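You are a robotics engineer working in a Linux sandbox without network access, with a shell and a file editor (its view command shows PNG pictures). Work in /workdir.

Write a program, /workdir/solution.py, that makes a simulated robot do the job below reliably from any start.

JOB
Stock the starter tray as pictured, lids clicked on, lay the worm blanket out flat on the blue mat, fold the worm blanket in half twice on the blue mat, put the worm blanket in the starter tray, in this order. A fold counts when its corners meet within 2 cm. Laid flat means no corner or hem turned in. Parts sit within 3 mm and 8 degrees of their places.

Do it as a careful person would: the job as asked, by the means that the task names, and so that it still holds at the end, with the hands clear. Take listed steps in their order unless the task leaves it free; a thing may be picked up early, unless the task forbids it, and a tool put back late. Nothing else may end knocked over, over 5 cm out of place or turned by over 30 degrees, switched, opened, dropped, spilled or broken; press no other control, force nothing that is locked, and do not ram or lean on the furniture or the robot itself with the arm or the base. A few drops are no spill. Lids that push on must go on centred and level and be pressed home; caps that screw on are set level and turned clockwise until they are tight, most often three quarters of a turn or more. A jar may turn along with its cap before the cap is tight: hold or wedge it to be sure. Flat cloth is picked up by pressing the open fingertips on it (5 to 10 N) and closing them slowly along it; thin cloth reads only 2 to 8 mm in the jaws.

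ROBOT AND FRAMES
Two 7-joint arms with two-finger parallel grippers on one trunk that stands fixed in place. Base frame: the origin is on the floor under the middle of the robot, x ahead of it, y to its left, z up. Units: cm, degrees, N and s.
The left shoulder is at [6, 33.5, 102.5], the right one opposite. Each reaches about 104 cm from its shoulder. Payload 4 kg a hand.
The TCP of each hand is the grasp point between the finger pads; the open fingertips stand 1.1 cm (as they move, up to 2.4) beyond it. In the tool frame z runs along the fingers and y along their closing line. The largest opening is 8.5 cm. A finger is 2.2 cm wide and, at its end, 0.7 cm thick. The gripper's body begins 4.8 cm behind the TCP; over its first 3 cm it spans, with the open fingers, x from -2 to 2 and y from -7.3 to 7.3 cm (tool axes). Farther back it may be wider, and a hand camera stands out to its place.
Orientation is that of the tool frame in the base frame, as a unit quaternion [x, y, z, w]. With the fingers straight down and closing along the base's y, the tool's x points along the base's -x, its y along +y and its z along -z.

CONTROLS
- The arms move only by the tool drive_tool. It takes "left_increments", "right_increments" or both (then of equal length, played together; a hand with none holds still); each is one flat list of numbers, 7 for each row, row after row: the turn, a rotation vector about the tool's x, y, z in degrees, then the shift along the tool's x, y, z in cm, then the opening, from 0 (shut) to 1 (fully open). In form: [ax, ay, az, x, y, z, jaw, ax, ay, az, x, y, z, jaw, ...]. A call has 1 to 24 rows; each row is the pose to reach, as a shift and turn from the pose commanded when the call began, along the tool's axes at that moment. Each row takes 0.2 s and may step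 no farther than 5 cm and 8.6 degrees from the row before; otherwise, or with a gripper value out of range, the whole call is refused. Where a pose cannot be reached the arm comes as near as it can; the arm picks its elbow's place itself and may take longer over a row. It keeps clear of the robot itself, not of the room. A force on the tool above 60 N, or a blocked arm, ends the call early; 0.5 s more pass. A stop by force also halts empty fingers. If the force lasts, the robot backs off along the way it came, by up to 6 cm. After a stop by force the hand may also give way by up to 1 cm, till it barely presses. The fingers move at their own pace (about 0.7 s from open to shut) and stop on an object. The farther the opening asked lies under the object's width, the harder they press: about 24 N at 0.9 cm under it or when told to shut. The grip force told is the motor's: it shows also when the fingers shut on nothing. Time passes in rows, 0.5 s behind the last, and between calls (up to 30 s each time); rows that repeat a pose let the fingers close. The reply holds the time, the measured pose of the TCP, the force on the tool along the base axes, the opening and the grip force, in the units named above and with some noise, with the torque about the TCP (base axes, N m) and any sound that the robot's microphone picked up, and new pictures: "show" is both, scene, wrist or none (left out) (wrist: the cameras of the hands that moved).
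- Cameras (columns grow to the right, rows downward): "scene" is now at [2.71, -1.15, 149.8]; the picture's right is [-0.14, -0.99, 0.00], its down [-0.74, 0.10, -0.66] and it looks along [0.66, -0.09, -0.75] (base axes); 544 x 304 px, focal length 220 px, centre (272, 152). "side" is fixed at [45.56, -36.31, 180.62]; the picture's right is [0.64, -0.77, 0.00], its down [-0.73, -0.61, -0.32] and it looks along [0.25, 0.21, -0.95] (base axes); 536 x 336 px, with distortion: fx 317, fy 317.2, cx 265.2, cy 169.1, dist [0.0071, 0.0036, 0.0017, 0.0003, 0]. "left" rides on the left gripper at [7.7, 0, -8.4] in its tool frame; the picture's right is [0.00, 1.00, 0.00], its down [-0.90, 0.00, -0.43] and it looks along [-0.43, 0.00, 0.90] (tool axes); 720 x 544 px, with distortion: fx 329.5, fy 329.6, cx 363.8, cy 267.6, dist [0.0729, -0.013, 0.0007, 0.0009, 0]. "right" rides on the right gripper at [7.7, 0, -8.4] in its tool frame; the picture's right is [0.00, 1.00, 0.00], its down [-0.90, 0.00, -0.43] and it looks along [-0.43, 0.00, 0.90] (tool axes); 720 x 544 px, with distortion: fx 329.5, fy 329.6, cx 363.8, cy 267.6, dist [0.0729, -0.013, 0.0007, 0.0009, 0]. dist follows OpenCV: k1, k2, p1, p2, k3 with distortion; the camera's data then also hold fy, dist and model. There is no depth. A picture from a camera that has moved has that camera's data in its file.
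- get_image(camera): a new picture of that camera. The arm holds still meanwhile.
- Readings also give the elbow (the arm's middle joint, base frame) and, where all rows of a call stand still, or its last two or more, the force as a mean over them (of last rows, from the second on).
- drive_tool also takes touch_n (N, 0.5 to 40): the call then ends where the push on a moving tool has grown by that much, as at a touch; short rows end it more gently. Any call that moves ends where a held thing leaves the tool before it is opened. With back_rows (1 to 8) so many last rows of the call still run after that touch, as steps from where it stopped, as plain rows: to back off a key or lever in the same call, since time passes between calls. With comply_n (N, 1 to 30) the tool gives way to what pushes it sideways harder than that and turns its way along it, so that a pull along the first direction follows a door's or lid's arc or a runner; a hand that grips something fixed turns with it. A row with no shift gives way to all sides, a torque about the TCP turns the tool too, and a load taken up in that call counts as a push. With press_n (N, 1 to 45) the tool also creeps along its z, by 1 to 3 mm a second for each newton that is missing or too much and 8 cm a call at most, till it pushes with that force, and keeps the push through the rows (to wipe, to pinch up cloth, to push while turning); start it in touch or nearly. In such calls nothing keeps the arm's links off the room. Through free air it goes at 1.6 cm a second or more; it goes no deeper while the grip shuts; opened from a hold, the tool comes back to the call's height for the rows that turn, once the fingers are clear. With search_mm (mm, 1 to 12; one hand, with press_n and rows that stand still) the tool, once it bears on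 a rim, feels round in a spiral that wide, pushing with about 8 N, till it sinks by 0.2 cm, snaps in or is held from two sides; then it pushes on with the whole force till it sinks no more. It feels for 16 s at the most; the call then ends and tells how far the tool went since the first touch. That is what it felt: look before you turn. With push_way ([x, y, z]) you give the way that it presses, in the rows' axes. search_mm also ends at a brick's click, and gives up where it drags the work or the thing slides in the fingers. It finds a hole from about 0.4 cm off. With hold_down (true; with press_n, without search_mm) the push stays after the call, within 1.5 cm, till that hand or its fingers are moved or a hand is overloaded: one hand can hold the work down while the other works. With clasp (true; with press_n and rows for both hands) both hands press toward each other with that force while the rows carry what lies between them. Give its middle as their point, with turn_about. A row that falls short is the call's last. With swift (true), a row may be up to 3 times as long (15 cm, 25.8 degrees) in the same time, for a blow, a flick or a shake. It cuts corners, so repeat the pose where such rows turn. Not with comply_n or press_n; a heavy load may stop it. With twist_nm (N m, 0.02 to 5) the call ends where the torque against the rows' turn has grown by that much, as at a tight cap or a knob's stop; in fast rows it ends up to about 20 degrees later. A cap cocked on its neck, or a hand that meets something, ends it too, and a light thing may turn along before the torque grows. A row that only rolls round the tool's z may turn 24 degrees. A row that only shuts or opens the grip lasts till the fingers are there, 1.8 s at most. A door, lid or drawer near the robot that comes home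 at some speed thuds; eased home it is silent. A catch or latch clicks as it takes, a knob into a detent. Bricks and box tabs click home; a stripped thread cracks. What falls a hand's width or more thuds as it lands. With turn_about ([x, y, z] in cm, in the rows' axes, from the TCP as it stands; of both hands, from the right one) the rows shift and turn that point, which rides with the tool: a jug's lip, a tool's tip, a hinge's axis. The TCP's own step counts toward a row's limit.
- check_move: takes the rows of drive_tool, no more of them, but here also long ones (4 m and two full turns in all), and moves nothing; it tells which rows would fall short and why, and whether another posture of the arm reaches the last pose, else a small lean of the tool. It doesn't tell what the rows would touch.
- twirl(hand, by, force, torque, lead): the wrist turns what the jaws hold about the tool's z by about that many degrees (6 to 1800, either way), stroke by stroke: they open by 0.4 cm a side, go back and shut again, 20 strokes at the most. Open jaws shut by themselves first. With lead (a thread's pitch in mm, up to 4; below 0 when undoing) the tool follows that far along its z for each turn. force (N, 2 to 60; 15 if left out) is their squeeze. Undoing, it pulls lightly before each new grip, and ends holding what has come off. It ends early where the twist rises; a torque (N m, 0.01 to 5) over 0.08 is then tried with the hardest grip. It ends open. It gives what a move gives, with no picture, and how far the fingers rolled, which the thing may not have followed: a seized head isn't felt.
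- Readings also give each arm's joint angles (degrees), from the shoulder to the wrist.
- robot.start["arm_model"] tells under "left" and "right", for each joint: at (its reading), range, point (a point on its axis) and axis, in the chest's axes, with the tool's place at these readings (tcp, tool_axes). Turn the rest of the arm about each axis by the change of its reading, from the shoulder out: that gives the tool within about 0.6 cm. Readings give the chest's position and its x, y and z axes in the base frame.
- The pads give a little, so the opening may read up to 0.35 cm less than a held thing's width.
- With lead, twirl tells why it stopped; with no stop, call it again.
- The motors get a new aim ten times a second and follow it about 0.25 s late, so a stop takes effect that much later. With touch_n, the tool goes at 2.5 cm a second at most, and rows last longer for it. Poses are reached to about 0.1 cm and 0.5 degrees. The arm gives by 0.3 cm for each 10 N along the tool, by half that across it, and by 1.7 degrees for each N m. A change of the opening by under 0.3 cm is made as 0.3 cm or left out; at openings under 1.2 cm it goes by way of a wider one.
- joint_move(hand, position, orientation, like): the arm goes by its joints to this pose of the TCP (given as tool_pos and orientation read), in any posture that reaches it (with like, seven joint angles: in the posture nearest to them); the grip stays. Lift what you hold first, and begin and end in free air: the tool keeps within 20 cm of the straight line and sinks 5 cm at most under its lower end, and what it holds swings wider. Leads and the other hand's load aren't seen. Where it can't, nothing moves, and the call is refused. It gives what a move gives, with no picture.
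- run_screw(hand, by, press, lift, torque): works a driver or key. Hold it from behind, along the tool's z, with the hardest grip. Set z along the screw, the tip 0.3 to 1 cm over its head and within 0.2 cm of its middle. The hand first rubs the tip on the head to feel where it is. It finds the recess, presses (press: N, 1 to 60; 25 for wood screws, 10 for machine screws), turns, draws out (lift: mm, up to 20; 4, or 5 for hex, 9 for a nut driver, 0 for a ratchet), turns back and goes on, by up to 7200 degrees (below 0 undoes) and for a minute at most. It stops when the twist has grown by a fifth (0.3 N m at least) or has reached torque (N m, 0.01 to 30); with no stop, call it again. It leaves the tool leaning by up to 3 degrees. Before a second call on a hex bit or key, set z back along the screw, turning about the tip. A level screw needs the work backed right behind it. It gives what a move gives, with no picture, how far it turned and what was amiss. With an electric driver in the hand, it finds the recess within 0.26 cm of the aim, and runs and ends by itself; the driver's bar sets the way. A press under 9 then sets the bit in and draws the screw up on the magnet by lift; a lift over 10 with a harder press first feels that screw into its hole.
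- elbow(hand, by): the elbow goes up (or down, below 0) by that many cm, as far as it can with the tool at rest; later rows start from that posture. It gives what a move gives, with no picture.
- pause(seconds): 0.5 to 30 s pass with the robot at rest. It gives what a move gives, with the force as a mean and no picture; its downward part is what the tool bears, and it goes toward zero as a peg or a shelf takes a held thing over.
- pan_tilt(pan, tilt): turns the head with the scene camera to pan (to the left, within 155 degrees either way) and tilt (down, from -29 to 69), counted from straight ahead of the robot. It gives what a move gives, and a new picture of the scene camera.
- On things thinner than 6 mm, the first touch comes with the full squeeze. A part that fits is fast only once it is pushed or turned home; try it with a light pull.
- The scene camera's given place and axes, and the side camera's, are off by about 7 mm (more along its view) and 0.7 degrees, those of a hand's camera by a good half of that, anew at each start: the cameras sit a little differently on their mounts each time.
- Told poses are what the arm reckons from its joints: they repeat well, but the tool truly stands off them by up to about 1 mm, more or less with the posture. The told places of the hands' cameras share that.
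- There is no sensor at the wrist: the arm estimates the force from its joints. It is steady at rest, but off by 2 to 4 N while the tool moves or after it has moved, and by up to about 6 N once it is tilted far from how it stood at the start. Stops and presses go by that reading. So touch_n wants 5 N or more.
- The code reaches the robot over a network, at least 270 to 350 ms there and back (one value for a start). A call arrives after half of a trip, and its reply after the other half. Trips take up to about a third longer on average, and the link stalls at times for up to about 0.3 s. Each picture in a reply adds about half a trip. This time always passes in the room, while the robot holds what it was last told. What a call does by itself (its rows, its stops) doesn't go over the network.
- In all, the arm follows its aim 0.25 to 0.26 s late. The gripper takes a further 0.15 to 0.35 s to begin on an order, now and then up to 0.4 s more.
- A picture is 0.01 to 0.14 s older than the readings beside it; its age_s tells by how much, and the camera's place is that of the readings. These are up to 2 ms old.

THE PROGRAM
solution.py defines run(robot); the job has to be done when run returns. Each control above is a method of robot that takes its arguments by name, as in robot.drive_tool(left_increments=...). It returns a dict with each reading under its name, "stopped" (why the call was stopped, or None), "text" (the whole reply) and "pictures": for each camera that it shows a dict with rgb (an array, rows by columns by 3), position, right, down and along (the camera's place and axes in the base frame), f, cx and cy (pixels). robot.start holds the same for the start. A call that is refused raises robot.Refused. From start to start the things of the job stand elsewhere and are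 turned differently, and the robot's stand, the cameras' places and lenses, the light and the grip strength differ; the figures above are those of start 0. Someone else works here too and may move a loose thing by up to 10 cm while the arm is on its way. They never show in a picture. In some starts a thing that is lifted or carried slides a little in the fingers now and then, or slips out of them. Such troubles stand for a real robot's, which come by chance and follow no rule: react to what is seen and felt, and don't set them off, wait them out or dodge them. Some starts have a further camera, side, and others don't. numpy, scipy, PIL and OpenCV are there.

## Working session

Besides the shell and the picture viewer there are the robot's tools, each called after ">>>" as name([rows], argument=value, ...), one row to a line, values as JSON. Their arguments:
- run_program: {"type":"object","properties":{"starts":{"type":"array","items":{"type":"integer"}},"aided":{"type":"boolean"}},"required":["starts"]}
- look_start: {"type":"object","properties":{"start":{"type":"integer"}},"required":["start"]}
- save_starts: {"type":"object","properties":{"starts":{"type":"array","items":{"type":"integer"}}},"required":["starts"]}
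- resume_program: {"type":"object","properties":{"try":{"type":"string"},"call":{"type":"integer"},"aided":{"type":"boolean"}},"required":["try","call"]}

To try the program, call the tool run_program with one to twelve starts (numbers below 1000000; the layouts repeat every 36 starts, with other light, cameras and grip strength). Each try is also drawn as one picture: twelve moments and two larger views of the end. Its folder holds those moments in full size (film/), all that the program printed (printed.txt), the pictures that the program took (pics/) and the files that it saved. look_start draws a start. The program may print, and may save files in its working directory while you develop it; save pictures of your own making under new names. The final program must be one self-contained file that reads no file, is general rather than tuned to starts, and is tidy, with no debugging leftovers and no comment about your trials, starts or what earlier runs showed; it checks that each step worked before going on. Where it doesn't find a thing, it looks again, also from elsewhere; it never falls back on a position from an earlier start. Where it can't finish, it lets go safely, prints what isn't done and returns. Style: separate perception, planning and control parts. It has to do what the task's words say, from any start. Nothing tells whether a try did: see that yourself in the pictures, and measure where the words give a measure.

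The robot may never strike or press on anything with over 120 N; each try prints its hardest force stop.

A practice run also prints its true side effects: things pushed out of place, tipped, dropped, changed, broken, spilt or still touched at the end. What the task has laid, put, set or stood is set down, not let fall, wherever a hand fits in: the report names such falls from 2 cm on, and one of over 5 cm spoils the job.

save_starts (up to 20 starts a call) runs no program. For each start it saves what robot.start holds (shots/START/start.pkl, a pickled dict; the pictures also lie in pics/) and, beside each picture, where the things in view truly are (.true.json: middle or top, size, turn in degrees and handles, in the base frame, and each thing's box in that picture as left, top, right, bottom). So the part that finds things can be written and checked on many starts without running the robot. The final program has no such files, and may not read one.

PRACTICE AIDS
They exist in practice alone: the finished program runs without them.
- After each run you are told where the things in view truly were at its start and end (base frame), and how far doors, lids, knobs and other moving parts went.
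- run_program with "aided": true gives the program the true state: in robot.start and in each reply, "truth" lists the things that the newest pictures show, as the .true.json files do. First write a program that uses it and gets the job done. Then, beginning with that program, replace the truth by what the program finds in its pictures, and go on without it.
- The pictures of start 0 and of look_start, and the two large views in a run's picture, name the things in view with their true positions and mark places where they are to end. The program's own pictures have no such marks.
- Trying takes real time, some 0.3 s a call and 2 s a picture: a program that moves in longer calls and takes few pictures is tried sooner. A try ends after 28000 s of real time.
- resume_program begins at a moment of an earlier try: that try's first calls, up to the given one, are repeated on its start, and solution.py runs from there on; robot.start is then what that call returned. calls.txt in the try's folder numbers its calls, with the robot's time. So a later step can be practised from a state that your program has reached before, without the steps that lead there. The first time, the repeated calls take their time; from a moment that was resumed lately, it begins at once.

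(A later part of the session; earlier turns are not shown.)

```bash
cd /workdir && cat src/50_control.py src/60_stock.py
```

```text
# ======================================================================== control

class Trouble(Exception):
    """A step did not go as planned; it may be tried again."""


class Arms:
    """Straight-line moves and pictures. A pose is (TCP, tool axes, opening in cm); None keeps a value."""

    def __init__(self, robot):
        self.robot = robot
        self.state = robot.start
        self.jaw = {hand: min(FULL_OPEN, self.width(hand)) for hand in HANDS}
        self.mount = {hand: np.zeros(6) for hand in HANDS}

    def tcp(self, hand):
        return np.array(self.state[hand + "_tool_pos"], float)

    def axes(self, hand):
        return Rotation.from_quat(self.state[hand + "_orientation"]).as_matrix()

    def tip(self, hand):
        return self.tcp(hand) + TIP * self.axes(hand)[:, 2]

    def force(self, hand):
        return np.array(self.state[hand + "_wrist_force"], float)

    def width(self, hand):
        return self.state[hand + "_gripper_width"]

    def look(self, hand):
        return View(self.robot.get_image(camera=hand)["pictures"][hand], self.mount[hand])

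    def unwind(self, hand):
        """Go to the resting pose by the joints, into the posture that all other moves start from."""
        orientation = Rotation.from_matrix(hand_axes(0, 15)).as_quat()
        self.state = self.robot.joint_move(hand=hand, position=list(REST[hand]), orientation=orientation.tolist(),
                                           like=REST_JOINTS)

    def rest(self, *hands):
        self.move({hand: [(REST[hand], hand_axes(0, 15), FULL_OPEN)] for hand in hands})

    def go(self, hand, tcp=None, axes=None, jaw=None, **options):
        return self.move({hand: [(tcp, axes, jaw)]}, **options)

    def rise(self, hands, by, **options):
        return self.move({hand: [(self.tcp(hand) + by * UP, None, None)] for hand in hands}, **options)

    def move(self, paths, step=4.5, least_rows=1, hold=0, **options):
        """Take each hand through its poses, all in step. Returns why a guarded move stopped, or None."""
        rows = {hand: [] for hand in paths}
        now = {hand: (self.tcp(hand), self.axes(hand), self.jaw[hand]) for hand in paths}
        for goals in zip(*paths.values()):
            legs = {}
            for hand, goal in zip(paths, goals):
                p0, axes0, jaw0 = now[hand]
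                now[hand] = p, axes, jaw = [old if new is None else new for old, new in zip(now[hand], goal)]
                legs[hand] = p0, np.subtract(p, p0), axes0, Rotation.from_matrix(axes0.T @ axes).as_rotvec(), jaw0, jaw - jaw0
            count = int(np.ceil(max([least_rows] + [max(np.linalg.norm(leg[1]) / step, np.degrees(np.linalg.norm(leg[3])) / 7.5)
                                                    for leg in legs.values()])))
            for hand, (p0, shift, axes0, spin, jaw0, opening) in legs.items():
                rows[hand] += [(p0 + t * shift, axes0 @ Rotation.from_rotvec(t * spin).as_matrix(), jaw0 + t * opening)
                               for t in np.arange(1, count + 1) / count]
        rows = {hand: poses + poses[-1:] * hold for hand, poses in rows.items()}
        total = len(next(iter(rows.values())))
        for chunk in np.array_split(np.arange(total), (total + 23) // 24):
            stopped = self._drive({hand: [poses[i] for i in chunk] for hand, poses in rows.items()}, options)
            if stopped:
                return stopped
        return None

    def _drive(self, rows, options):
        increments = {}
        for hand, poses in rows.items():
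            p0, axes0 = self.tcp(hand), self.axes(hand)
            increments[hand + "_increments"] = [
                float(v) for p, axes, jaw in poses
                for v in (*Rotation.from_matrix(axes0.T @ axes).as_rotvec(degrees=True), *(axes0.T @ (p - p0)),
                          np.clip(jaw / FULL_OPEN, 0, 1))]
            self.jaw[hand] = poses[-1][2]
        try:
            self.state = self.robot.drive_tool(**increments, **options)
        except self.robot.Refused as refusal:
            raise Trouble(f"a move was refused: {refusal}") from refusal
        stopped = self.state["stopped"]
        if stopped and any(word in stopped for word in ("left the tool", "passed its limit", "blocked")):
            raise Trouble(stopped.split(";")[0])
        return stopped

    def press_down(self, hand, force, rows, **options):
        """Push straight down with that force, whatever the lean of the hand."""
        return self.go(hand, least_rows=rows, press_n=force, push_way=(self.axes(hand).T @ -UP).tolist(), **options)

# ======================================================================== the job: stocking the tray

TABLE_NEAR = 74.0                   # about; the true height is measured
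WORK_AREA = (49, 92, -52, 30)       # x0, x1, y0, y1 of the table top within the right hand's reach


def attempt(step, tries, recover):
    """Run a step until it goes through without trouble."""
    for left in reversed(range(tries)):
        try:
            return step()
        except Trouble as trouble:
            print("trouble:", trouble)
            recover()
            if not left:
                raise


class Stocker:
    """Puts the containers in their rings and the lids on them, with the right hand."""

    TRAY_VIEWS = (((66, -28, 104), 0, 20), ((66, -40, 100), 0, 25), ((66, -10, 104), 20, 25))
    CONTAINER_VIEWS = (((68, -28, 97), 0, 0), ((65, -38, 98), -30, 0), ((64, -8, 98), 30, 8),
                       ((46, -25, 100), 0, 28), ((50, -2, 100), 30, 30), ((62, -30, 104), 0, 40))
    LID_VIEWS = (((56, -28, 100), 0, 20), ((58, -6, 102), 20, 25), ((70, -30, 102), 0, 25)) + CONTAINER_VIEWS

    def __init__(self, arms):
        self.arms = arms
        self.table = TABLE_NEAR
        self.rings = {}
        self.filled = {colour: 0 for colour in KIT}     # parts in place at each ring

    def view_from(self, tcp, yaw, pitch, jaw=None):
        self.arms.go("right", tcp, hand_axes(yaw, pitch), jaw)
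        return self.arms.look("right")

    def find_tray(self):
        """Find the rings, and by them the table's height and the seat of the right camera."""
        for spot in self.TRAY_VIEWS:
            views = [self.view_from(*spot, FULL_OPEN)]
            rings = find_rings(views[0], self.table + TRAY_FLOOR, WORK_AREA)
            if rings is None:
                continue
            middle = np.mean(list(rings.values()), axis=0)
            for shift, yaw, pitch in (((-2, 1, 15), 0, 20), ((-5, -4, 15), 55, 20), ((-5, 5, 15), -55, 25), ((-5, 3, 19), 0, 42)):
                views.append(self.view_from(middle + shift, yaw, pitch))
            seated = seat_camera(views, rings)
            if seated:
                self.arms.mount["right"], self.rings = seated
                self.table = self.rings["red"][2] - TRAY_FLOOR
                return
        raise Trouble("the tray's rings were not found")

    def seated_parts(self):
        return [(ring, 2.0, KIT[colour][0].height + 0.6) for colour, ring in self.rings.items() if self.filled[colour]]

    def find_parts(self, colour, level):
        """Foot of the wanted loose part, and the other loose parts of its kind as obstacles."""
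        loose = [c for c in KIT if self.filled[c] == level]
        found = {}
        for count, spot in enumerate(self.LID_VIEWS if level else self.CONTAINER_VIEWS):
            view = self.view_from(*spot, FULL_OPEN)
            for c in loose:
                foot, score = sweep(view, KIT[c][level], c, self.table, WORK_AREA)
                if score > max((0.33, 0.5)[level], found.get(c, (None, 0))[1]):
                    found[c] = foot, score
            if colour in found and (len(found) == len(loose) or count >= 3):
                others = [(found[c][0], KIT[c][level].radius, KIT[c][level].height) for c in found if c != colour]
                return found[colour][0], others
        raise Trouble(f"the {colour} {KIT[colour][level].name} was not found")

    def take(self, colour, level):
        """Grip the part. Returns the grip, the part's foot and the obstacles about it."""
        arms, shape = self.arms, KIT[colour][level]
        foot, others = self.find_parts(colour, level)
        obstacles = others + self.seated_parts() + posts(self.rings, self.table)
        grip = plan_grip(shape, foot, self.rings[colour], obstacles)
        hover = grip.tcp(foot) + max(shape.height - grip.offset[2] + 4.0, 4.0) * UP
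        arms.move({"right": [(xyz(hover, self.table + 16), grip.axes, grip.opening), (hover, None, None)]})
        foot, seen = pin_down(arms.look("right"), shape, foot)
        if seen < 0.45:
            raise Trouble(f"the {colour} {shape.name} is no longer where it was seen")
        arms.go("right", xyz(grip.tcp(foot), hover[2]))
        if arms.go("right", grip.tcp(foot), step=0.5, touch_n=8):
            if arms.tcp("right")[2] > grip.tcp(foot)[2] + 0.5:
                raise Trouble("the fingers met something on their way down")
            arms.rise(["right"], 0.5)
        arms.go("right", jaw=2 * shape.radius - 1.1, hold=2)
        self.check_held(shape)
        held, seen = pin_down(arms.look("right"), shape, foot, 0.4)
        return grip, held if seen > 0.35 else foot, obstacles

    def check_held(self, shape):
        if abs(self.arms.width("right") - 2 * shape.radius + 0.1) > 0.4:
            raise Trouble(f"the {shape.name} is not in the fingers")

    def sight_seat(self, view, colour, level):
        """Foot of the empty ring, or of the container in it; the tray may have shifted."""
        shape = (RING, KIT[colour][0])[level]
        guess = self.rings[colour]
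        if not level:
            guess, score = best_of(lambda p: match(view, RING, colour, p), box(guess, (2, 2, 0), 0.15))
        foot, seen = pin_down(view, shape, guess, (0.2, 1.0)[level])
        if seen < 0.45 or (not level and score < 0.3):
            return None
        self.rings = {c: ring + foot - self.rings[colour] for c, ring in self.rings.items()}
        return foot

    def put(self, colour, level):
        """Bring one part to its place and leave it there."""
        arms, shape = self.arms, KIT[colour][level]
        grip, foot, obstacles = self.take(colour, level)
        in_hand = arms.axes("right").T @ (foot - arms.tcp("right"))
        upright = turn(UP, -grip.yaw) @ arms.axes("right")
        seat_up, rim_up = (KIT[colour][0].height - 0.9, 0.85) if level else (0, RING.height)
        seat = self.rings[colour] + seat_up * UP
        high = carry_height(foot, seat + [-4, 0, 0], obstacles + [(seat, 2.0, rim_up + 1)])
        arms.rise(["right"], high - foot[2], step=2.5)
        for count in range(4):
            arms.go("right", xyz(self.rings[colour] + [-4, 0, 0], high) - upright @ in_hand, upright, step=2.5)
            self.check_held(shape)
            view = arms.look("right")
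            base = self.sight_seat(view, colour, level)
            held, seen = pin_down(view, shape, arms.tcp("right") + arms.axes("right") @ in_hand, 0.3)
            if seen > 0.45:
                in_hand = arms.axes("right").T @ (held - arms.tcp("right"))
            if base is not None and self.seat_part(base + seat_up * UP - upright @ in_hand, rim_up, level):
                return self.let_go(colour, level)
            arms.rise(["right"], high - (arms.tcp("right") + upright @ in_hand)[2], step=2.5)
        self.set_back(grip, foot, high, in_hand)
        raise Trouble(f"the {colour} {shape.name} would not go home")

    def seat_part(self, home, rim_up, level):
        """Lower the held part till the TCP is at home; a lid is also pressed on. Tells whether it got there."""
        arms = self.arms

        def short():
            return arms.tcp("right")[2] - home[2]

        arms.move({"right": [(xyz(home, arms.tcp("right")[2]), None, None), (home + (rim_up + 0.7) * UP, None, None)]},
                  step=2.5, hold=1)
        arms.go("right", home - 0.7 * UP, step=0.4, touch_n=6)
        if short() > 0.45:
            arms.press_down("right", 10, 3, search_mm=4)
        if level and short() < 0.6:
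            arms.press_down("right", 24, 6)
            arms.press_down("right", 2, 6)
        return short() < 0.35

    def let_go(self, colour, level):
        arms, shape = self.arms, KIT[colour][level]
        arms.go("right", jaw=2 * shape.radius + 1.0, hold=2)
        arms.rise(["right"], 7, step=2)
        place = self.rings[colour] + level * (KIT[colour][0].height - 0.9) * UP
        foot, seen = pin_down(arms.look("right"), shape, place)
        if seen < 0.4 or dist(foot, place) > 0.7:
            raise Trouble(f"the {colour} {shape.name} is not seen in its place")
        self.filled[colour] = level + 1

    def set_back(self, grip, foot, high, in_hand):
        """Put the held part down where it came from."""
        arms = self.arms
        down = foot - grip.axes @ in_hand
        arms.move({"right": [(down + (high - foot[2]) * UP, grip.axes, None), (down + UP, None, None)]}, step=2.5)
        arms.go("right", down - 0.3 * UP, step=0.4, touch_n=6)
        arms.go("right", jaw=grip.opening, hold=2)

    def back_off(self):
        """After trouble: lift the hand clear, letting go only of what already stands on something."""
        self.arms.go("right", jaw=max(self.arms.jaw["right"], self.arms.width("right") + 1.0), hold=2)
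        self.arms.go("right", xyz(self.arms.tcp("right"), max(self.arms.tcp("right")[2], self.table + 16)), step=3)

    def stock(self):
        attempt(self.find_tray, 2, self.back_off)
        for level in (0, 1):
            for colour in sorted(KIT, key=lambda c: -self.rings[c][0]):
                attempt(lambda: self.put(colour, level), 6, self.back_off)
```

```bash
cd /workdir && cat dev/build.sh dev/trace.py dev/load.py exp/s1.py; cat tools/mont.py
```

```text
#!/bin/bash
# dev build: all source parts except the final run(), the trace, and an experiment
cd /workdir; cat $(ls src/*.py | grep -v 90_) dev/trace.py "$@" > solution.py; python -c "import ast;ast.parse(open('solution.py').read())"

# ---------------- DEV TRACE
import builtins,sys,pickle,time as _time
np.set_printoptions(precision=2,suppress=True,linewidth=220)
_L=open('log.txt','w')
def log(*a): builtins.print(*a,file=_L,flush=True)
print=log
def _who():
    f=sys._getframe(2); o=[]
    while f and len(o)<3:
        n=f.f_code.co_name
        if n not in('_drive','move','go','look','<lambda>','attempt','rise','view_from','press_down','call','<dictcomp>','<listcomp>'): o.append(f'{n}:{f.f_lineno}' if not o else n)
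        if n=='run': break
        f=f.f_back
    return '<'.join(o)
def truth(rep,name='worm blanket'):
    for t in rep.get('truth',[]):
        if t['name']==name: return t
class Trace:
    def __init__(s,r): s.r=r; s.start=r.start; s.Refused=r.Refused; s.n=0; s.t0=_time.time(); s.last=r.start; s.arms=None; s.truth=r.start
    def __getattr__(s,name):
        def call(**kw):
            s.n+=1; rep=getattr(s.r,name)(**kw); who=_who()
            if rep.get('truth'): s.truth=rep
            b=truth(rep); bs=''
            if b and (b['own_corners'],b['lies_open'])!=s.__dict__.get('b'): s.b=(b['own_corners'],b['lies_open']); bs=f" | B {b['own_corners']} open {b['lies_open']} top {b['top_z']}"
            if name=='get_image':
                log(f'{s.n} PIC {who} {kw["camera"]}'+bs)
                pickle.dump(dict(who=who,cam=kw['camera'],truth=rep.get('truth'),mount=s.arms and s.arms.mount),open('meta%03d.pkl'%s.n,'wb'))
                return rep
            s.last=rep; hs=[h for h in HANDS if h+'_increments' in kw or kw.get('hand')==h]
            o=' '.join(f"{h[0]}{np.array(rep[h+'_tool_pos'])} F{np.round(rep[h+'_wrist_force']).astype(int)} w{rep[h+'_gripper_width']} g{rep[h+'_grip_force']:.0f}" for h in hs)
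            opt={k:v for k,v in kw.items() if k in('touch_n','press_n','search_mm','swift')}
            extra=[l for l in rep['text'].split('\n') if not l.startswith(('t:','left_','right_','chest','head','stopped','left joints','right joints'))]
            log(f"{s.n} t{rep['t']:.0f}/{_time.time()-s.t0:.0f} {who} {opt or ''} {o}",('STOP '+rep['stopped'][:110].split(';')[0]) if rep['stopped'] else '',('TEXT '+' / '.join(extra)[:260]) if extra else '',bs)
            if name=='drive_tool' and not rep['stopped'] and 'press_n' not in kw:
                for h in hs:
                    R=Rotation.from_quat(s.prev[h+'_orientation']).as_matrix() if 'prev' in s.__dict__ else None
                    if R is not None:
                        e=dist(np.array(s.prev[h+'_tool_pos'])+R@kw[h+'_increments'][-4:-1],rep[h+'_tool_pos'])
                        if e>0.7: log('   SHORT',h,round(e,1),rep[h+'_joint angles'])
            s.prev=rep
            return rep
        return call
def begin(robot):
    t=Trace(robot); a=Arms(t); t.arms=a; return a

def run(robot):
    import traceback
    try: main(robot)
    except Exception: log(traceback.format_exc()); builtins.print('CRASH',traceback.format_exc().strip().split('\n')[-1])
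import sys,glob,time
sys.path[:0]=['/workdir/tools','/workdir/dev']
from data import *; from mont import mont
for _f in sorted(glob.glob('/workdir/src/*.py')): exec(compile(open(_f).read(),_f,'exec'))
np.set_printoptions(precision=2,suppress=True,linewidth=200)
NAMES={'green feed jar':(JAR,'green'),'blue grit jar':(JAR,'blue'),'red lime jar':(JAR,'red'),'worm tea bottle':(BOTTLE,'yellow'),'green jar lid':(LID,'green'),'blue jar lid':(LID,'blue'),'red jar lid':(LID,'red'),'yellow bottle cap':(CAP,'yellow')}
def main(robot):
    a=begin(robot)
    for h in HANDS: a.unwind(h)
    st=Stocker(a)
    try: st.stock()
    except Trouble as e: log('GAVE UP',e)
    log('mount',a.mount,'table',st.table)
    a.rest('right')
import sys,cv2,numpy as np
def mont(ims,cols,scale=1.0,labels=None):
    ims=[cv2.imread(i) if isinstance(i,str) else i for i in ims]
    ims=[cv2.resize(i,None,fx=scale,fy=scale,interpolation=cv2.INTER_AREA if scale<1 else cv2.INTER_CUBIC) if scale!=1 else i.copy() for i in ims]
    h=max(i.shape[0] for i in ims); w=max(i.shape[1] for i in ims)
    rows=(len(ims)+cols-1)//cols
    M=np.zeros((rows*h,cols*w,3),np.uint8)
    for k,i in enumerate(ims):
        if i.ndim==2: i=cv2.cvtColor(i,cv2.COLOR_GRAY2BGR)
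        if labels: cv2.putText(i,str(labels[k]),(4,16),0,0.5,(0,255,255),1,cv2.LINE_AA)
        M[k//cols*h:k//cols*h+i.shape[0],k%cols*w:k%cols*w+i.shape[1]]=i
    return M
if __name__=='__main__':
    out,cols,scale=sys.argv[1],int(sys.argv[2]),float(sys.argv[3])
    fs=sys.argv[4:]
    cv2.imwrite(out,mont(fs,cols,scale,[f.replace('/pics/','/')[-32:] for f in fs]))
```

```bash
cd /workdir && cat exp/lib1.py exp/flat1.py; cat dev/data.py; ls runs; tail -30 runs/008_start1/log.txt 2>/dev/null | cut -c1-260
```

```text
import numpy as np, cv2, time, pickle, builtins
from scipy.spatial.transform import Rotation as Rot
np.set_printoptions(precision=2,suppress=True,linewidth=200)
_L=open('log.txt','w')
def log(*a): builtins.print(*a,file=_L,flush=True)
def which(robot):
    K=[(52.85,12.69),(44.82,10.34),(51.49,17.3),(43.72,14.29),(43.27,15.67),(53.64,8.77),(44.62,11.04),(50.53,20.01),(53.75,8.04),(45.02,9.46),(43.84,13.92),(52.65,13.62)]
    return int(np.argmin(np.linalg.norm(np.array(K)-robot.start['left_tool_pos'][:2],axis=1)))
def truth(rep,name='worm blanket'):
    for t in rep.get('truth',[]):
        if t['name']==name: return t
def blk(rep,tag=''):
    t=truth(rep)
    if t is None: log(tag,'no blanket in truth'); return None
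    c=np.array(t['own_corners']); e=[np.linalg.norm(c[i]-c[j]) for i,j in((0,1),(1,2),(2,3),(3,0),(0,2),(1,3))]
    log('  TRUE',tag,c.tolist(),'open',t['lies_open'],'top',t['top_z'],'dist',np.round(e,1))
    return c
MAT_Z=74.2
SH={'left':np.array([6,33.5,102.5]),'right':np.array([6,-33.5,102.5])}
SIDE={'left':1,'right':-1}; OTHER={'left':'right','right':'left'}
UP=np.array([0,0,1.])
def unit(v): v=np.asarray(v,float); return v/np.linalg.norm(v)
def heading(v): return np.degrees(np.arctan2(v[1],v[0]))
def way(a): a=np.radians(a); return np.array([np.cos(a),np.sin(a)])
def wrap(a,period=360): return (a+period/2)%period-period/2
def xyz(p,z): return np.array([p[0],p[1],z],float)
def ori(yaw=0,pitch=0,roll=0):
    return Rot.from_euler('ZYX',[yaw,-pitch,180+roll],degrees=True).as_matrix()
def radial(h,p): return heading(np.asarray(p)[:2]-SH[h][:2])
def reach(h,p,R): return np.linalg.norm(p-31*R[:,2]-SH[h])
def ext(w): return np.interp(w,[0,2,4,5,6,7,8.5],[2.4,2.38,2.2,2.03,1.82,1.55,1.1])
class Rig:
    def __init__(s,robot):
        s.r=robot; s.last=robot.start; s.rep=robot.start
        s.jaw={h:min(8.5,s.last[h+'_gripper_width']) for h in SH}; s.t0=time.time(); s.npic=0
    def pos(s,h): return np.array(s.last[h+'_tool_pos'],float)
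    def rot(s,h): return Rot.from_quat(s.last[h+'_orientation']).as_matrix()
    def tip(s,h): return s.pos(h)+2.4*s.rot(h)[:,2]
    def force(s,h): return np.array(s.last[h+'_wrist_force'],float)
    def width(s,h): return s.last[h+'_gripper_width']
    def rows(s,h,way):
        p0,R0=s.pos(h),s.rot(h); out=[]
        for p,R,j in way:
            out+=list(Rot.from_matrix(R0.T@R).as_rotvec(degrees=True))+list(R0.T@(p-p0))+[float(np.clip(j/8.5,0,1))]
        return [float(x) for x in out]
    def play(s,ways,**kw):
        n=len(next(iter(ways.values()))); k=0; size=int(np.ceil(n/np.ceil(n/24)))
        while k<n:
            m=min(size,n-k)
            a={h+'_increments':s.rows(h,w[k:k+m]) for h,w in ways.items()}
            s.last=s.r.drive_tool(**a,**kw)
            for h,w in ways.items(): s.jaw[h]=w[k+m-1][2]
            if s.last['stopped']:
                log('   stopped:',s.last['stopped'][:90]); break
            k+=m
        else:
            for h,w in ways.items():
                e=np.linalg.norm(s.pos(h)-w[-1][0])
                if e>0.8 and 'press_n' not in kw: log('   SHORT',h,e,w[-1][0],s.pos(h),s.last[h+'_joint angles'])
        return s.last
    def move(s,goals,step=4.5,turn=8,hold=0,nmin=1,**kw):
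        ways={h:[] for h in goals}; cur={h:(s.pos(h),s.rot(h),s.jaw[h]) for h in goals}
        for i in range(len(next(iter(goals.values())))):
            n=nmin; seg={}
            for h,g in goals.items():
                p,R,j=g[i]; p0,R0,j0=cur[h]
                p=p0 if p is None else np.array(p,float); R=R0 if R is None else R; j=j0 if j is None else j
                rv=Rot.from_matrix(R0.T@R).as_rotvec()
                n=max(n,int(np.ceil(np.linalg.norm(p-p0)/step)),int(np.ceil(np.degrees(np.linalg.norm(rv))/turn)))
                seg[h]=(p0,R0,j0,p,rv,j); cur[h]=(p,R,j)
            for h,(p0,R0,j0,p,rv,j) in seg.items():
                for t in np.arange(1,n+1)/n:
                    ways[h].append((p0+(p-p0)*t,R0@Rot.from_rotvec(rv*t).as_matrix(),j0+(j-j0)*t))
        for h in ways: ways[h]+=[ways[h][-1]]*hold
        return s.play(ways,**kw)
    def go(s,h,p=None,R=None,j=None,**kw): return s.move({h:[(p,R,j)]},**kw)
    def tips(s,goals,**kw):
        return s.move({h:[(np.array(p,float)-2.4*R[:,2],R,None) for p,R in g] for h,g in goals.items()},**kw)
    def look(s,c,tag=''):
        s.rep=s.r.get_image(camera=c); s.npic+=1
        v=View(s.rep['pictures'][c]); t=truth(s.rep)
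        log('PIC',s.npic,c,tag,t['own_corners'] if t else None)
        return v
    def st(s,h,tag=''):
        log(tag,'t %.0f/%.0f'%(s.last['t'],time.time()-s.t0),h,'tip',s.tip(h),'F',s.force(h),'w',s.width(h),'g',s.last[h+'_grip_force'],'q',np.round(s.last[h+'_joint angles']).astype(int))
class View:
    def __init__(s,d):
        s.rgb=d['rgb']; s.p=np.array(d['position'],float); s.R=np.array([d['right'],d['down'],d['along']],float).T
        s.K=np.array([[d['f'],0,d['cx']],[0,d.get('fy',d['f']),d['cy']],[0,0,1.]]); s.dist=np.array(d.get('dist',[0]*5),float)
    def proj(s,P):
        Q=(np.asarray(P,float)-s.p)@s.R; x,y=Q[...,0]/Q[...,2],Q[...,1]/Q[...,2]; r=np.minimum(x*x+y*y,3); k1,k2,p1,p2,k3=s.dist
        g=1+r*(k1+r*(k2+r*k3))
        return np.stack([s.K[0,0]*(x*g+2*p1*x*y+p2*(r+2*x*x))+s.K[0,2],s.K[1,1]*(y*g+p1*(r+2*y*y)+2*p2*x*y)+s.K[1,2]],-1)
X0,Y0,RES=48.,-24.,0.1
def topmap(v,z=MAT_Z+0.2):
    X,Y=np.meshgrid(X0+RES*np.arange(480),Y0+RES*np.arange(620),indexing='ij')
    uv=v.proj(np.stack([X,Y,np.full_like(X,z)],-1)).astype(np.float32)
    return cv2.remap(v.rgb,uv[...,0],uv[...,1],cv2.INTER_LINEAR)
def outline(v):
    m=cv2.GaussianBlur(topmap(v).astype(np.float32),(0,0),1.2)+4
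    k=(np.log(m[...,0]/m[...,2])>0.35)&(m[...,0]>m[...,1]*0.95)&(m[...,1]>0.5*m[...,0])
    k[:,:int((-12.3-Y0)/RES)]=0
    k=cv2.morphologyEx(k.astype(np.uint8),cv2.MORPH_OPEN,np.ones((3,3)))
    c=max(cv2.findContours(k,cv2.RETR_EXTERNAL,cv2.CHAIN_APPROX_NONE)[0],key=cv2.contourArea)[:,0,::-1]
    return c*RES+[X0,Y0]
PARK={'left':[52,32,104],'right':[52,-22,104]}
def home(g):
    for h in SH:
        g.last=g.r.joint_move(hand=h,position=PARK[h],orientation=[float(x) for x in Rot.from_matrix(ori(0,15)).as_quat()],like=[0,15,0,95,0,55,0])
def park(g,h): g.go(h,PARK[h],ori(0,15),8.5)
def survey(g,h='left',tag=''):
    g.go(h,[63,9.5+SIDE[h]*2,109],ori(0,15),8.5)
    return g.look(h,tag)
def pinch(g,spec,z=MAT_Z,force=7,n=3):
    # spec: {hand:(xy,R,opening)}
    at=lambda h,up:xyz(spec[h][0],z+up)-spec[h][1][:,2]*ext(spec[h][2])
    g.move({h:[(at(h,10),s[1],s[2]),(at(h,1.5),s[1],s[2])] for h,s in spec.items()})
    for h in spec:
        g.go(h,at(h,-1),step=0.45,touch_n=6); g.st(h,'touch')
        g.go(h,None,None,0,nmin=n,press_n=force); g.st(h,'pinch')
        g.go(h,g.pos(h)+[0,0,0.4],None,0,hold=2); g.st(h,'eased')
def release(g,hands,j=4,up=9):
    g.move({h:[(None,None,j)] for h in hands},hold=1)
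    g.move({h:[(g.pos(h)+[0,0,up],None,None)] for h in hands},step=3)
def outline(v):
    m=cv2.GaussianBlur(topmap(v).astype(np.float32),(0,0),1.2)+4
    k=(np.log(m[...,0]/m[...,2])>0.45)&(m[...,0]>m[...,1]*0.95)&(m[...,1]>0.5*m[...,0])
    k[int((66.3-X0)/RES):,:int((-12.3-Y0)/RES)]=0
    k[:int((50.3-X0)/RES)]=0
    k=cv2.morphologyEx(k.astype(np.uint8),cv2.MORPH_OPEN,np.ones((3,3)))
    c=max(cv2.findContours(k,cv2.RETR_EXTERNAL,cv2.CHAIN_APPROX_NONE)[0],key=cv2.contourArea)[:,0,::-1]
    return c*RES+[X0,Y0]
def resample(o,ds=0.1):
    o=np.vstack([o,o[:1]]); s=np.r_[0,np.cumsum(np.linalg.norm(np.diff(o,axis=0),axis=1))]
    t=np.arange(0,s[-1],ds); return np.c_[np.interp(t,s,o[:,0]),np.interp(t,s,o[:,1])]
def corners(o,arm=3.0):
    o=resample(cv2.approxPolyDP(o.astype(np.float32),0.09,True)[:,0].astype(float))
    if cv2.contourArea(o.astype(np.float32),True)<0: o=o[::-1]
    n=int(arm/0.1); a=np.roll(o,n,0)-o; b=np.roll(o,-n,0)-o
    ang=np.degrees(np.arctan2(b[:,0]*a[:,1]-b[:,1]*a[:,0],(a*b).sum(1)))%360
    out=[]
    for i in np.argsort(ang):
        if ang[i]>135: break
        if any(np.linalg.norm(o[i]-c['p'])<2.5 for c in out): continue
        dev=0
        for sg,e in((-1,a[i]),(1,b[i])):
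            q=o[(i+sg*np.arange(n))%len(o)]-o[i]; e=unit(e); dev=max(dev,np.abs(q[:,0]*e[1]-q[:,1]*e[0]).max())
        out.append(dict(p=o[i],prev=unit(a[i]),next=unit(b[i]),ang=ang[i],dev=dev,cost=abs(ang[i]-90)/15+dev/0.15))
    return out
def lean(h,p,closing,prefer=15,z=76.5):
    # orientation closing along 'closing' (deg), leaning outward enough to reach
    yaw=radial(h,p)+wrap(closing+90-radial(h,p),180)
    for pitch in range(prefer,61,5):
        if reach(h,xyz(p,z),ori(yaw,pitch))<69.5: break
    return yaw,pitch
def pinch2(g,spec,z=MAT_Z,force=6,n=4):
    # spec: {hand:(xy,R,opening,shift)}; shift: world xy motion while closing
    at=lambda h,up:xyz(spec[h][0],z+up)-spec[h][1][:,2]*ext(spec[h][2])
    g.move({h:[(at(h,9),s[1],s[2]),(at(h,1.5),s[1],s[2]),(at(h,0.5),s[1],s[2])] for h,s in spec.items()})
    g.move({h:[(None,None,None)] for h in spec},nmin=3,press_n=force)
    for h in spec: g.st(h,'touch')
    g.move({h:[(g.pos(h)+xyz(s[3],0),None,0)] for h,s in spec.items()},nmin=n,hold=1,press_n=force)
    for h in spec: g.st(h,'pinch')
    g.move({h:[(g.pos(h)+[0,0,0.4],None,0)] for h in spec},hold=2)
    for h in spec: g.st(h,'eased')
def seq(*ws): return {h:[w[h] for w in ws] for h in ws[0]}
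def tail_spec(h,o,back,d=2.2):
    t=o[np.argmin(o@back)]
    near=o[np.linalg.norm(o-t,axis=1)<5]; b=unit(near.mean(0)-t)
    yaw=heading(b); log('tail',t,'heading',yaw)
    return (t+b*d,ori(yaw,15),5.5,(0,0))
def strip(g,h,x=60):
    s=SIDE[h]; far=5-s*22; near=5+s*22
    g.tips({h:[(g.tip(h)+[0,0,14],g.rot(h)),([x,far+s*3,MAT_Z+44],ori(-s*50,40))]},step=4,hold=1)
    g.tips({h:[([x,far+s*2,MAT_Z+39],ori(-s*50,40)),([x,near-s*5,MAT_Z+6],ori(-s*85,25)),([x,near,MAT_Z+2],ori(-s*85,25))]},step=3); g.st(h,'laid'); blk(g.last)
def to_triangle(g):
    o=outline(survey(g,'left','heap')); c=o.mean(0)
    cs=[q for q in corners(o) if np.linalg.norm(q['p']-c)>0.75*np.linalg.norm(o-c,axis=1).max()]
    q=min(cs,key=lambda q:q['cost']) if cs else dict(p=o[np.argmax(np.linalg.norm(o-c,axis=1))])
    b=unit(q['prev']+q['next']) if cs else unit(c-q['p'])
    p=q['p']+b*1.8; h='left' if p[1]>0 else 'right'; log('first',q,h)
    if h=='right': park(g,'left')
    yaw,pitch=lean(h,p,heading(b)+90,10)
    if pitch>40: yaw,pitch=lean(h,p,heading(b),10)
    pinch2(g,{h:(p,ori(yaw,pitch),5,(0,0))})
    for it in range(5):
        strip(g,h); f=OTHER[h]
        g.go(f,[58,5+SIDE[f]*12,100],ori(0,15),8.5); o=outline(g.look(f,'strip'))
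        L=np.linalg.norm(o-g.tip(h)[:2],axis=1).max(); log('length',L)
        ok=L>=38.0-0.7*it
        if not ok: release(g,[h]); park(g,h)
        pinch2(g,{f:tail_spec(f,o,np.array([0,SIDE[h]]))})
        if ok: break
        h=f
    D=min(39.5,L-1.8); log('D',D)
    both=lambda x,z,D,y=5,p=25,a=85:{h:([x,y+SIDE[h]*D/2,MAT_Z+z],ori(-SIDE[h]*a,p)) for h in SH}
    g.tips(seq(both(62,14,D-1),both(76,27,D,8,35,55)),step=3,hold=3); blk(g.last,'hang')
    g.tips(seq(both(77,22,D,8,35,55),both(61,5,D),both(56,2,D)),step=2.2); blk(g.last,'laid')
    release(g,['left','right']); park(g,'right')
def edge_spec(h,p,e,inward,mode,prefer=20):
    # p corner, e unit along held edge, inward unit along the other edge
    if mode=='along':   # closing along the held edge, both fingers on the cloth
        w=3.6; c=p+e*(0.7+w/2)+inward*1.0; cl=heading(e); sh=e*w/2
    if mode=='along0':   # outer finger off the cloth
        w=4.0; c=p+e*(w/2-0.4)+inward*1.0; cl=heading(e); sh=e*w/2
    if mode=='across':
        w=4.0; c=p+e*1.2+inward*(w/2-0.5); cl=heading(inward); sh=inward*w/2
    if mode=='diag':
        w=4.4; b=unit(e+inward); c=p+b*(w/2-0.5); cl=heading(b); sh=b*w/2
    if mode=='ridge':
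        w=4.4; b=unit(e+inward); c=p+b*1.9; cl=heading(b)+90; sh=b*0
    yaw,pitch=lean(h,c,cl,prefer)
    log('spec',h,mode,c,yaw,pitch)
    return (c,ori(yaw,pitch),w,sh)
def from_triangle(g):
    o=outline(survey(g,'left','triangle')); blk(g.rep)
    ends={'left':o[np.argmax(o[:,1])],'right':o[np.argmin(o[:,1])]}
    cs=[q for q in corners(o) if q['p'][0]>min(e[0] for e in ends.values())+12]
    for q in cs: log('  corner',q['p'],round(q['ang']),round(q['cost'],1))
    q=min(cs,key=lambda q:q['cost'])
    h=max(ends,key=lambda h:np.linalg.norm(ends[h]-q['p'])); f=OTHER[h]
    t=unit(ends[h]-q['p']); e,i=(q['prev'],q['next']) if q['prev']@t>q['next']@t else (q['next'],q['prev'])
    log('edge',h,np.linalg.norm(ends[h]-q['p']))
    park(g,'left')
    pinch2(g,{h:tail_spec(h,o,np.array([0,-SIDE[h]])),f:edge_spec(f,q['p'],e,i,'along0')})
    D=31.0
    both=lambda x,z,D,p=25:{k:([x,9.5+SIDE[k]*D/2,MAT_Z+z],ori(-SIDE[k]*(40 if k==h else 0),p)) for k in SH}
    up={k:(g.tip(k)+[0,0,16],g.rot(k)) for k in SH}
    g.tips(seq(up,both(64,30,D-1),both(57,31,D)),step=3,hold=3); blk(g.last,'hang'); g.look('scene','curtain')
    g.tips(seq(both(54,26,D),both(76,5,D,30),both(80,1.5,D,30)),step=2.2); blk(g.last,'laid')
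    release(g,['left','right']); park(g,'right')
    survey(g,'left','pass1'); return blk(g.rep,'PASS1')
def side_corners(c,far):
    i=np.argsort(c[:,0]); a=c[i[2:] if far else i[:2],:2]; b=c[i[:2] if far else i[2:],:2]
    a=a[np.argsort(-a[:,1])]; b=b[np.argsort(-b[:,1])]
    return dict(zip(('left','right'),a)),dict(zip(('left','right'),b))
def take_edge(g,c,far,mode,prefer=20):
    a,b=side_corners(c,far); spec={}
    for h in SH:
        e=unit(a[OTHER[h]]-a[h]); i=np.array([e[1],-e[0]]); i*=np.sign(i@(b[h]-a[h]))
        spec[h]=edge_spec(h,a[h],e,i,mode,prefer)
    park(g,'left'); pinch2(g,spec); blk(g.last,'pinched')
    for h in SH: g.look(h,'pinched')
    return spec,a,b
def spread(g,spec,how):
    if how=='press':
        g.move({h:[(None,None,None)] for h in spec},nmin=3,press_n=4)
        g.move({h:[(g.pos(h)-xyz(s[3],0),None,s[2])] for h,s in spec.items()},nmin=6,hold=1,press_n=4)
    elif how=='skim':
        g.move({h:[(g.pos(h)-xyz(s[3],0)-[0,0,0.2],None,s[2])] for h,s in spec.items()},nmin=6,hold=1)
    else:
        g.move({h:[(None,None,s[2]+1)] for h,s in spec.items()},hold=1)
    for h in spec: g.look(h,'opened')
    blk(g.last,'opened')
    g.move({h:[(g.pos(h)+[0,0,9],None,None)] for h in spec},step=3)
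def relay(g,c,mode,how):
    spec,a,b=take_edge(g,c,False,mode)
    T={h:g.tip(h) for h in SH}; D=np.linalg.norm(T['left']-T['right']); turn=wrap(90-heading(T['left']-T['right']))
    Q=Rot.from_euler('z',turn,degrees=True).as_matrix(); R={h:Q@g.rot(h) for h in SH}
    def both(x,z):
        out={}
        for h in SH:
            p=np.array([x,9.5+SIDE[h]*D/2,MAT_Z+z])
            for tilt in range(0,60,3):
                Rr=Rot.from_euler('y',-tilt,degrees=True).as_matrix()@R[h]
                if reach(h,p-2.4*Rr[:,2],Rr)<70: break
            out[h]=(p,Rr)
        return out
    g.tips(seq(both(62,12),both(74,28),both(83,28)),step=3,hold=3); blk(g.last,'hang')
    g.tips(seq(both(83,24),both(63,4),both(58,0.5 if how!='drop' else 2)),step=2); blk(g.last,'laid')
    spread(g,spec,how); park(g,'right')
    survey(g,'left','pass2'); return blk(g.rep,'PASS2')
def fold1(g,c,mode,how):
    spec,a,b=take_edge(g,c,False,mode)
    T={h:g.tip(h) for h in SH}; R={h:g.rot(h) for h in SH}; ws=[]
    for t in np.linspace(0,1,15)[1:]:
        w={}
        for h in SH:
            n=unit(b[h]-a[h]); inset=(T[h][:2]-a[h])@n
            end=T[h][:2]+(b[h]-a[h])-2*inset*n
            p=xyz(T[h][:2]+(end-T[h][:2])*t,MAT_Z+0.4+1.1*t+10.5*np.sin(np.pi*t)**0.8 if t<1 else MAT_Z+1.5)
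            for tilt in range(0,60,2):
                Rr=Rot.from_euler('y',-tilt,degrees=True).as_matrix()@R[h]
                if reach(h,p-2.4*Rr[:,2],Rr)<70: break
            w[h]=(p,Rr)
        ws.append(w)
    g.tips(seq(*ws),step=4,hold=1); blk(g.last,'over')
    for h in SH: g.st(h,'over'); g.look(h,'over')
    spread(g,spec,how); park(g,'right')
    survey(g,'left','fold1'); return blk(g.rep,'FOLD1')
import json,glob,pickle,os,cv2,numpy as np
def picture(f):
    d=json.load(open(f[:-4]+'.json')); d['rgb']=cv2.imread(f)[:,:,::-1].copy(); return d
def shots(r):
    r=glob.glob(f'/workdir/runs/{r}')[0] if not r.startswith('/') else r
    fs=sorted(f for f in glob.glob(r+'/pics/*.png') if not os.path.basename(f).startswith('000_'))
    mf=sorted(glob.glob(r+'/meta*.pkl'),key=lambda f:int(f.split('meta')[-1][:-4])); ms=[]
    for f,g in zip(fs,mf):
        m=pickle.load(open(g,'rb')); m['n']=int(g.split('meta')[-1][:-4]); m['file']=f
        m['T']={t['name']:t for t in (m['truth'] or [])}; ms.append(m)
    return ms
def run9(s,run='009'):
    r=f'/workdir/runs/{run}_start{s}'
    fs=sorted(f for f in glob.glob(r+'/pics/*.png') if not os.path.basename(f).startswith('000_'))
    ms=[pickle.load(open(f,'rb')) for f in sorted(glob.glob(r+'/meta*.pkl'))]
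    names=[]; n=None
    for l in open(r+'/log.txt'):
        if l.startswith('====='): n=l[6:].split(' [')[0]
        if l.startswith('PIC'): names.append(n)
    for f,m,n in zip(fs,ms,names): m['file']=f; m['name']=n; m['T']={t['name']:t for t in m['truth'] if 'centre' in t}
    return ms
003_start0
004_start0
005_start0
005_start1
005_start2
005_start3
006_start0
006_start1
006_start2
006_start3
006_start4
006_start5
007_start0
007_start1
007_start2
007_start3
007_start5
007_start6
007_start8
007_start9
008_start0
008_start1
008_start2
008_start3
008_start5
008_start6
008_start8
008_start9
009_start0
009_start1
009_start10
009_start11
009_start2
009_start3
009_start4
009_start5
009_start6
009_start7
009_start8
009_start9
011_start12
011_start13
012_start12
013_start13
PIC 11 right opened [[75.9, 10.7, 74.6], [72.4, 13.7, 74.3], [70.4, 3.1, 74.6], [56.1, 9.5, 75.2]]
  TRUE opened [[75.9, 10.7, 74.6], [72.4, 13.7, 74.3], [70.4, 3.1, 74.6], [56.1, 9.5, 75.2]] open 0.23 top 78.5 dist [ 4.6 10.8 15.7 19.8  9.4 16.9]
   SHORT left 0.853814968245463 [58.63 12.72 85.78] [58.39 13.05 85.03] [21.9, 33.8, -1.4, 106.5, 16.4, 16.2, -27.5]
PIC 12 left pass2 [[75.9, 10.6, 74.6], [72.4, 13.6, 74.3], [70.4, 3.1, 74.6], [56.9, 10.1, 75.9]]
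  TRUE PASS2 [[75.9, 10.6, 74.6], [72.4, 13.6, 74.3], [70.4, 3.1, 74.6], [56.9, 10.1, 75.9]] open 0.23 top 79.4 dist [ 4.6 10.7 15.3 19.1  9.3 16. ]
spec left across [58.66 10.88] -27.407575437818405 20
spec right across [70.03  4.98] -27.407575437818398 25
   SHORT left 10.78144312586564 [57.99 11.23 76.77] [57.29 13.42 87.3 ] [13.2, 32.2, -9.8, 101.9, 8.6, 27.2, -3.3]
   SHORT right 10.243301997749555 [69.2   5.41 76.69] [67.78  2.97 86.54] [30.3, 60.2, -25.7, 50.8, 48.8, 69.2, -84.3]
touch t 213/603 left tip [58.25 12.95 84.23] F [-0.1 -0.4 -1.7] w 4.03 g 0.1 q [ 14  33 -10 102   9  26  -4]
touch t 213/603 right tip [68.79  2.52 84.09] F [-2.6 -0.3  2.4] w 3.96 g 0.0 q [ 30  60 -26  51  49  69 -84]
pinch t 215/605 left tip [59.28 14.74 83.89] F [-0.3 -0.1  0.4] w 0.0 g 31.1 q [ 10  34 -10 101   8  26  -1]
pinch t 215/605 right tip [69.71  4.23 83.9 ] F [-4.5 -0.8  2.3] w 0.0 g 27.5 q [ 32  63 -25  44  48  72 -82]
eased t 216/607 left tip [59.26 14.72 84.34] F [ 0.6  0.6 -0.5] w 0.0 g 31.7 q [ 10  34 -11 101   8  27  -1]
eased t 216/607 right tip [69.73  4.18 84.4 ] F [-3.7 -0.8  1. ] w 0.0 g 27.7 q [ 32  63 -26  44  48  72 -82]
  TRUE pinched [[75.9, 10.6, 74.6], [72.4, 13.6, 74.3], [70.4, 3.1, 74.6], [56.9, 10.1, 75.9]] open 0.23 top 79.4 dist [ 4.6 10.7 15.3 19.1  9.3 16. ]
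PIC 13 left pinched [[75.9, 10.6, 74.6], [72.4, 13.6, 74.3], [70.4, 3.1, 74.6], [56.9, 10.1, 75.9]]
PIC 14 right pinched [[75.9, 10.6, 74.6], [72.4, 13.6, 74.3], [70.4, 3.1, 74.6], [56.9, 10.1, 75.9]]
   SHORT left 10.42490097133805 [67.56 17.09 77.96] [58.87 15.07 83.36] [10.9, 37.1, -9.5, 102.2, 9.1, 22.1, -1.1]
   SHORT right 10.379849339362107 [73.2  11.35 77.55] [68.96  4.8  84.4 ] [32.3, 64.7, -24.8, 44.2, 48.3, 70.1, -82.6]
  TRUE over [[75.9, 10.6, 74.6], [72.4, 13.6, 74.3], [70.4, 3.1, 74.6], [56.9, 10.1, 75.9]] open 0.23 top 79.4 dist [ 4.6 10.7 15.3 19.1  9.3 16. ]
over t 218/612 left tip [59.59 14.74 81.1 ] F [ 0.4 -0.4 -1.1] w 0.0 g 31.2 q [ 11  37 -10 102   9  22  -1]
PIC 15 left over [[75.9, 10.6, 74.6], [72.4, 13.6, 74.3], [70.4, 3.1, 74.6], [56.9, 10.1, 75.9]]
over t 218/613 right tip [69.85  4.37 82.22] F [-3.6 -0.6  1.8] w 0.0 g 28.0 q [ 32  65 -25  44  48  70 -83]
PIC 16 right over [[75.9, 10.6, 74.6], [72.4, 13.6, 74.3], [70.4, 3.1, 74.6], [56.9, 10.1, 75.9]]
PIC 17 left opened [[75.9, 10.6, 74.6], [72.4, 13.6, 74.3], [70.4, 3.1, 74.6], [56.9, 10.1, 75.9]]
PIC 18 right opened [[75.9, 10.6, 74.6], [72.4, 13.6, 74.3], [70.4, 3.1, 74.6], [56.9, 10.1, 75.9]]
  TRUE opened [[75.9, 10.6, 74.6], [72.4, 13.6, 74.3], [70.4, 3.1, 74.6], [56.9, 10.1, 75.9]] open 0.23 top 79.4 dist [ 4.6 10.7 15.3 19.1  9.3 16. ]
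PIC 19 left fold1 [[75.9, 10.6, 74.6], [72.4, 13.6, 74.3], [70.4, 3.1, 74.6], [56.9, 10.1, 75.9]]
  TRUE FOLD1 [[75.9, 10.6, 74.6], [72.4, 13.6, 74.3], [70.4, 3.1, 74.6], [56.9, 10.1, 75.9]] open 0.23 top 79.4 dist [ 4.6 10.7 15.3 19.1  9.3 16. ]
```

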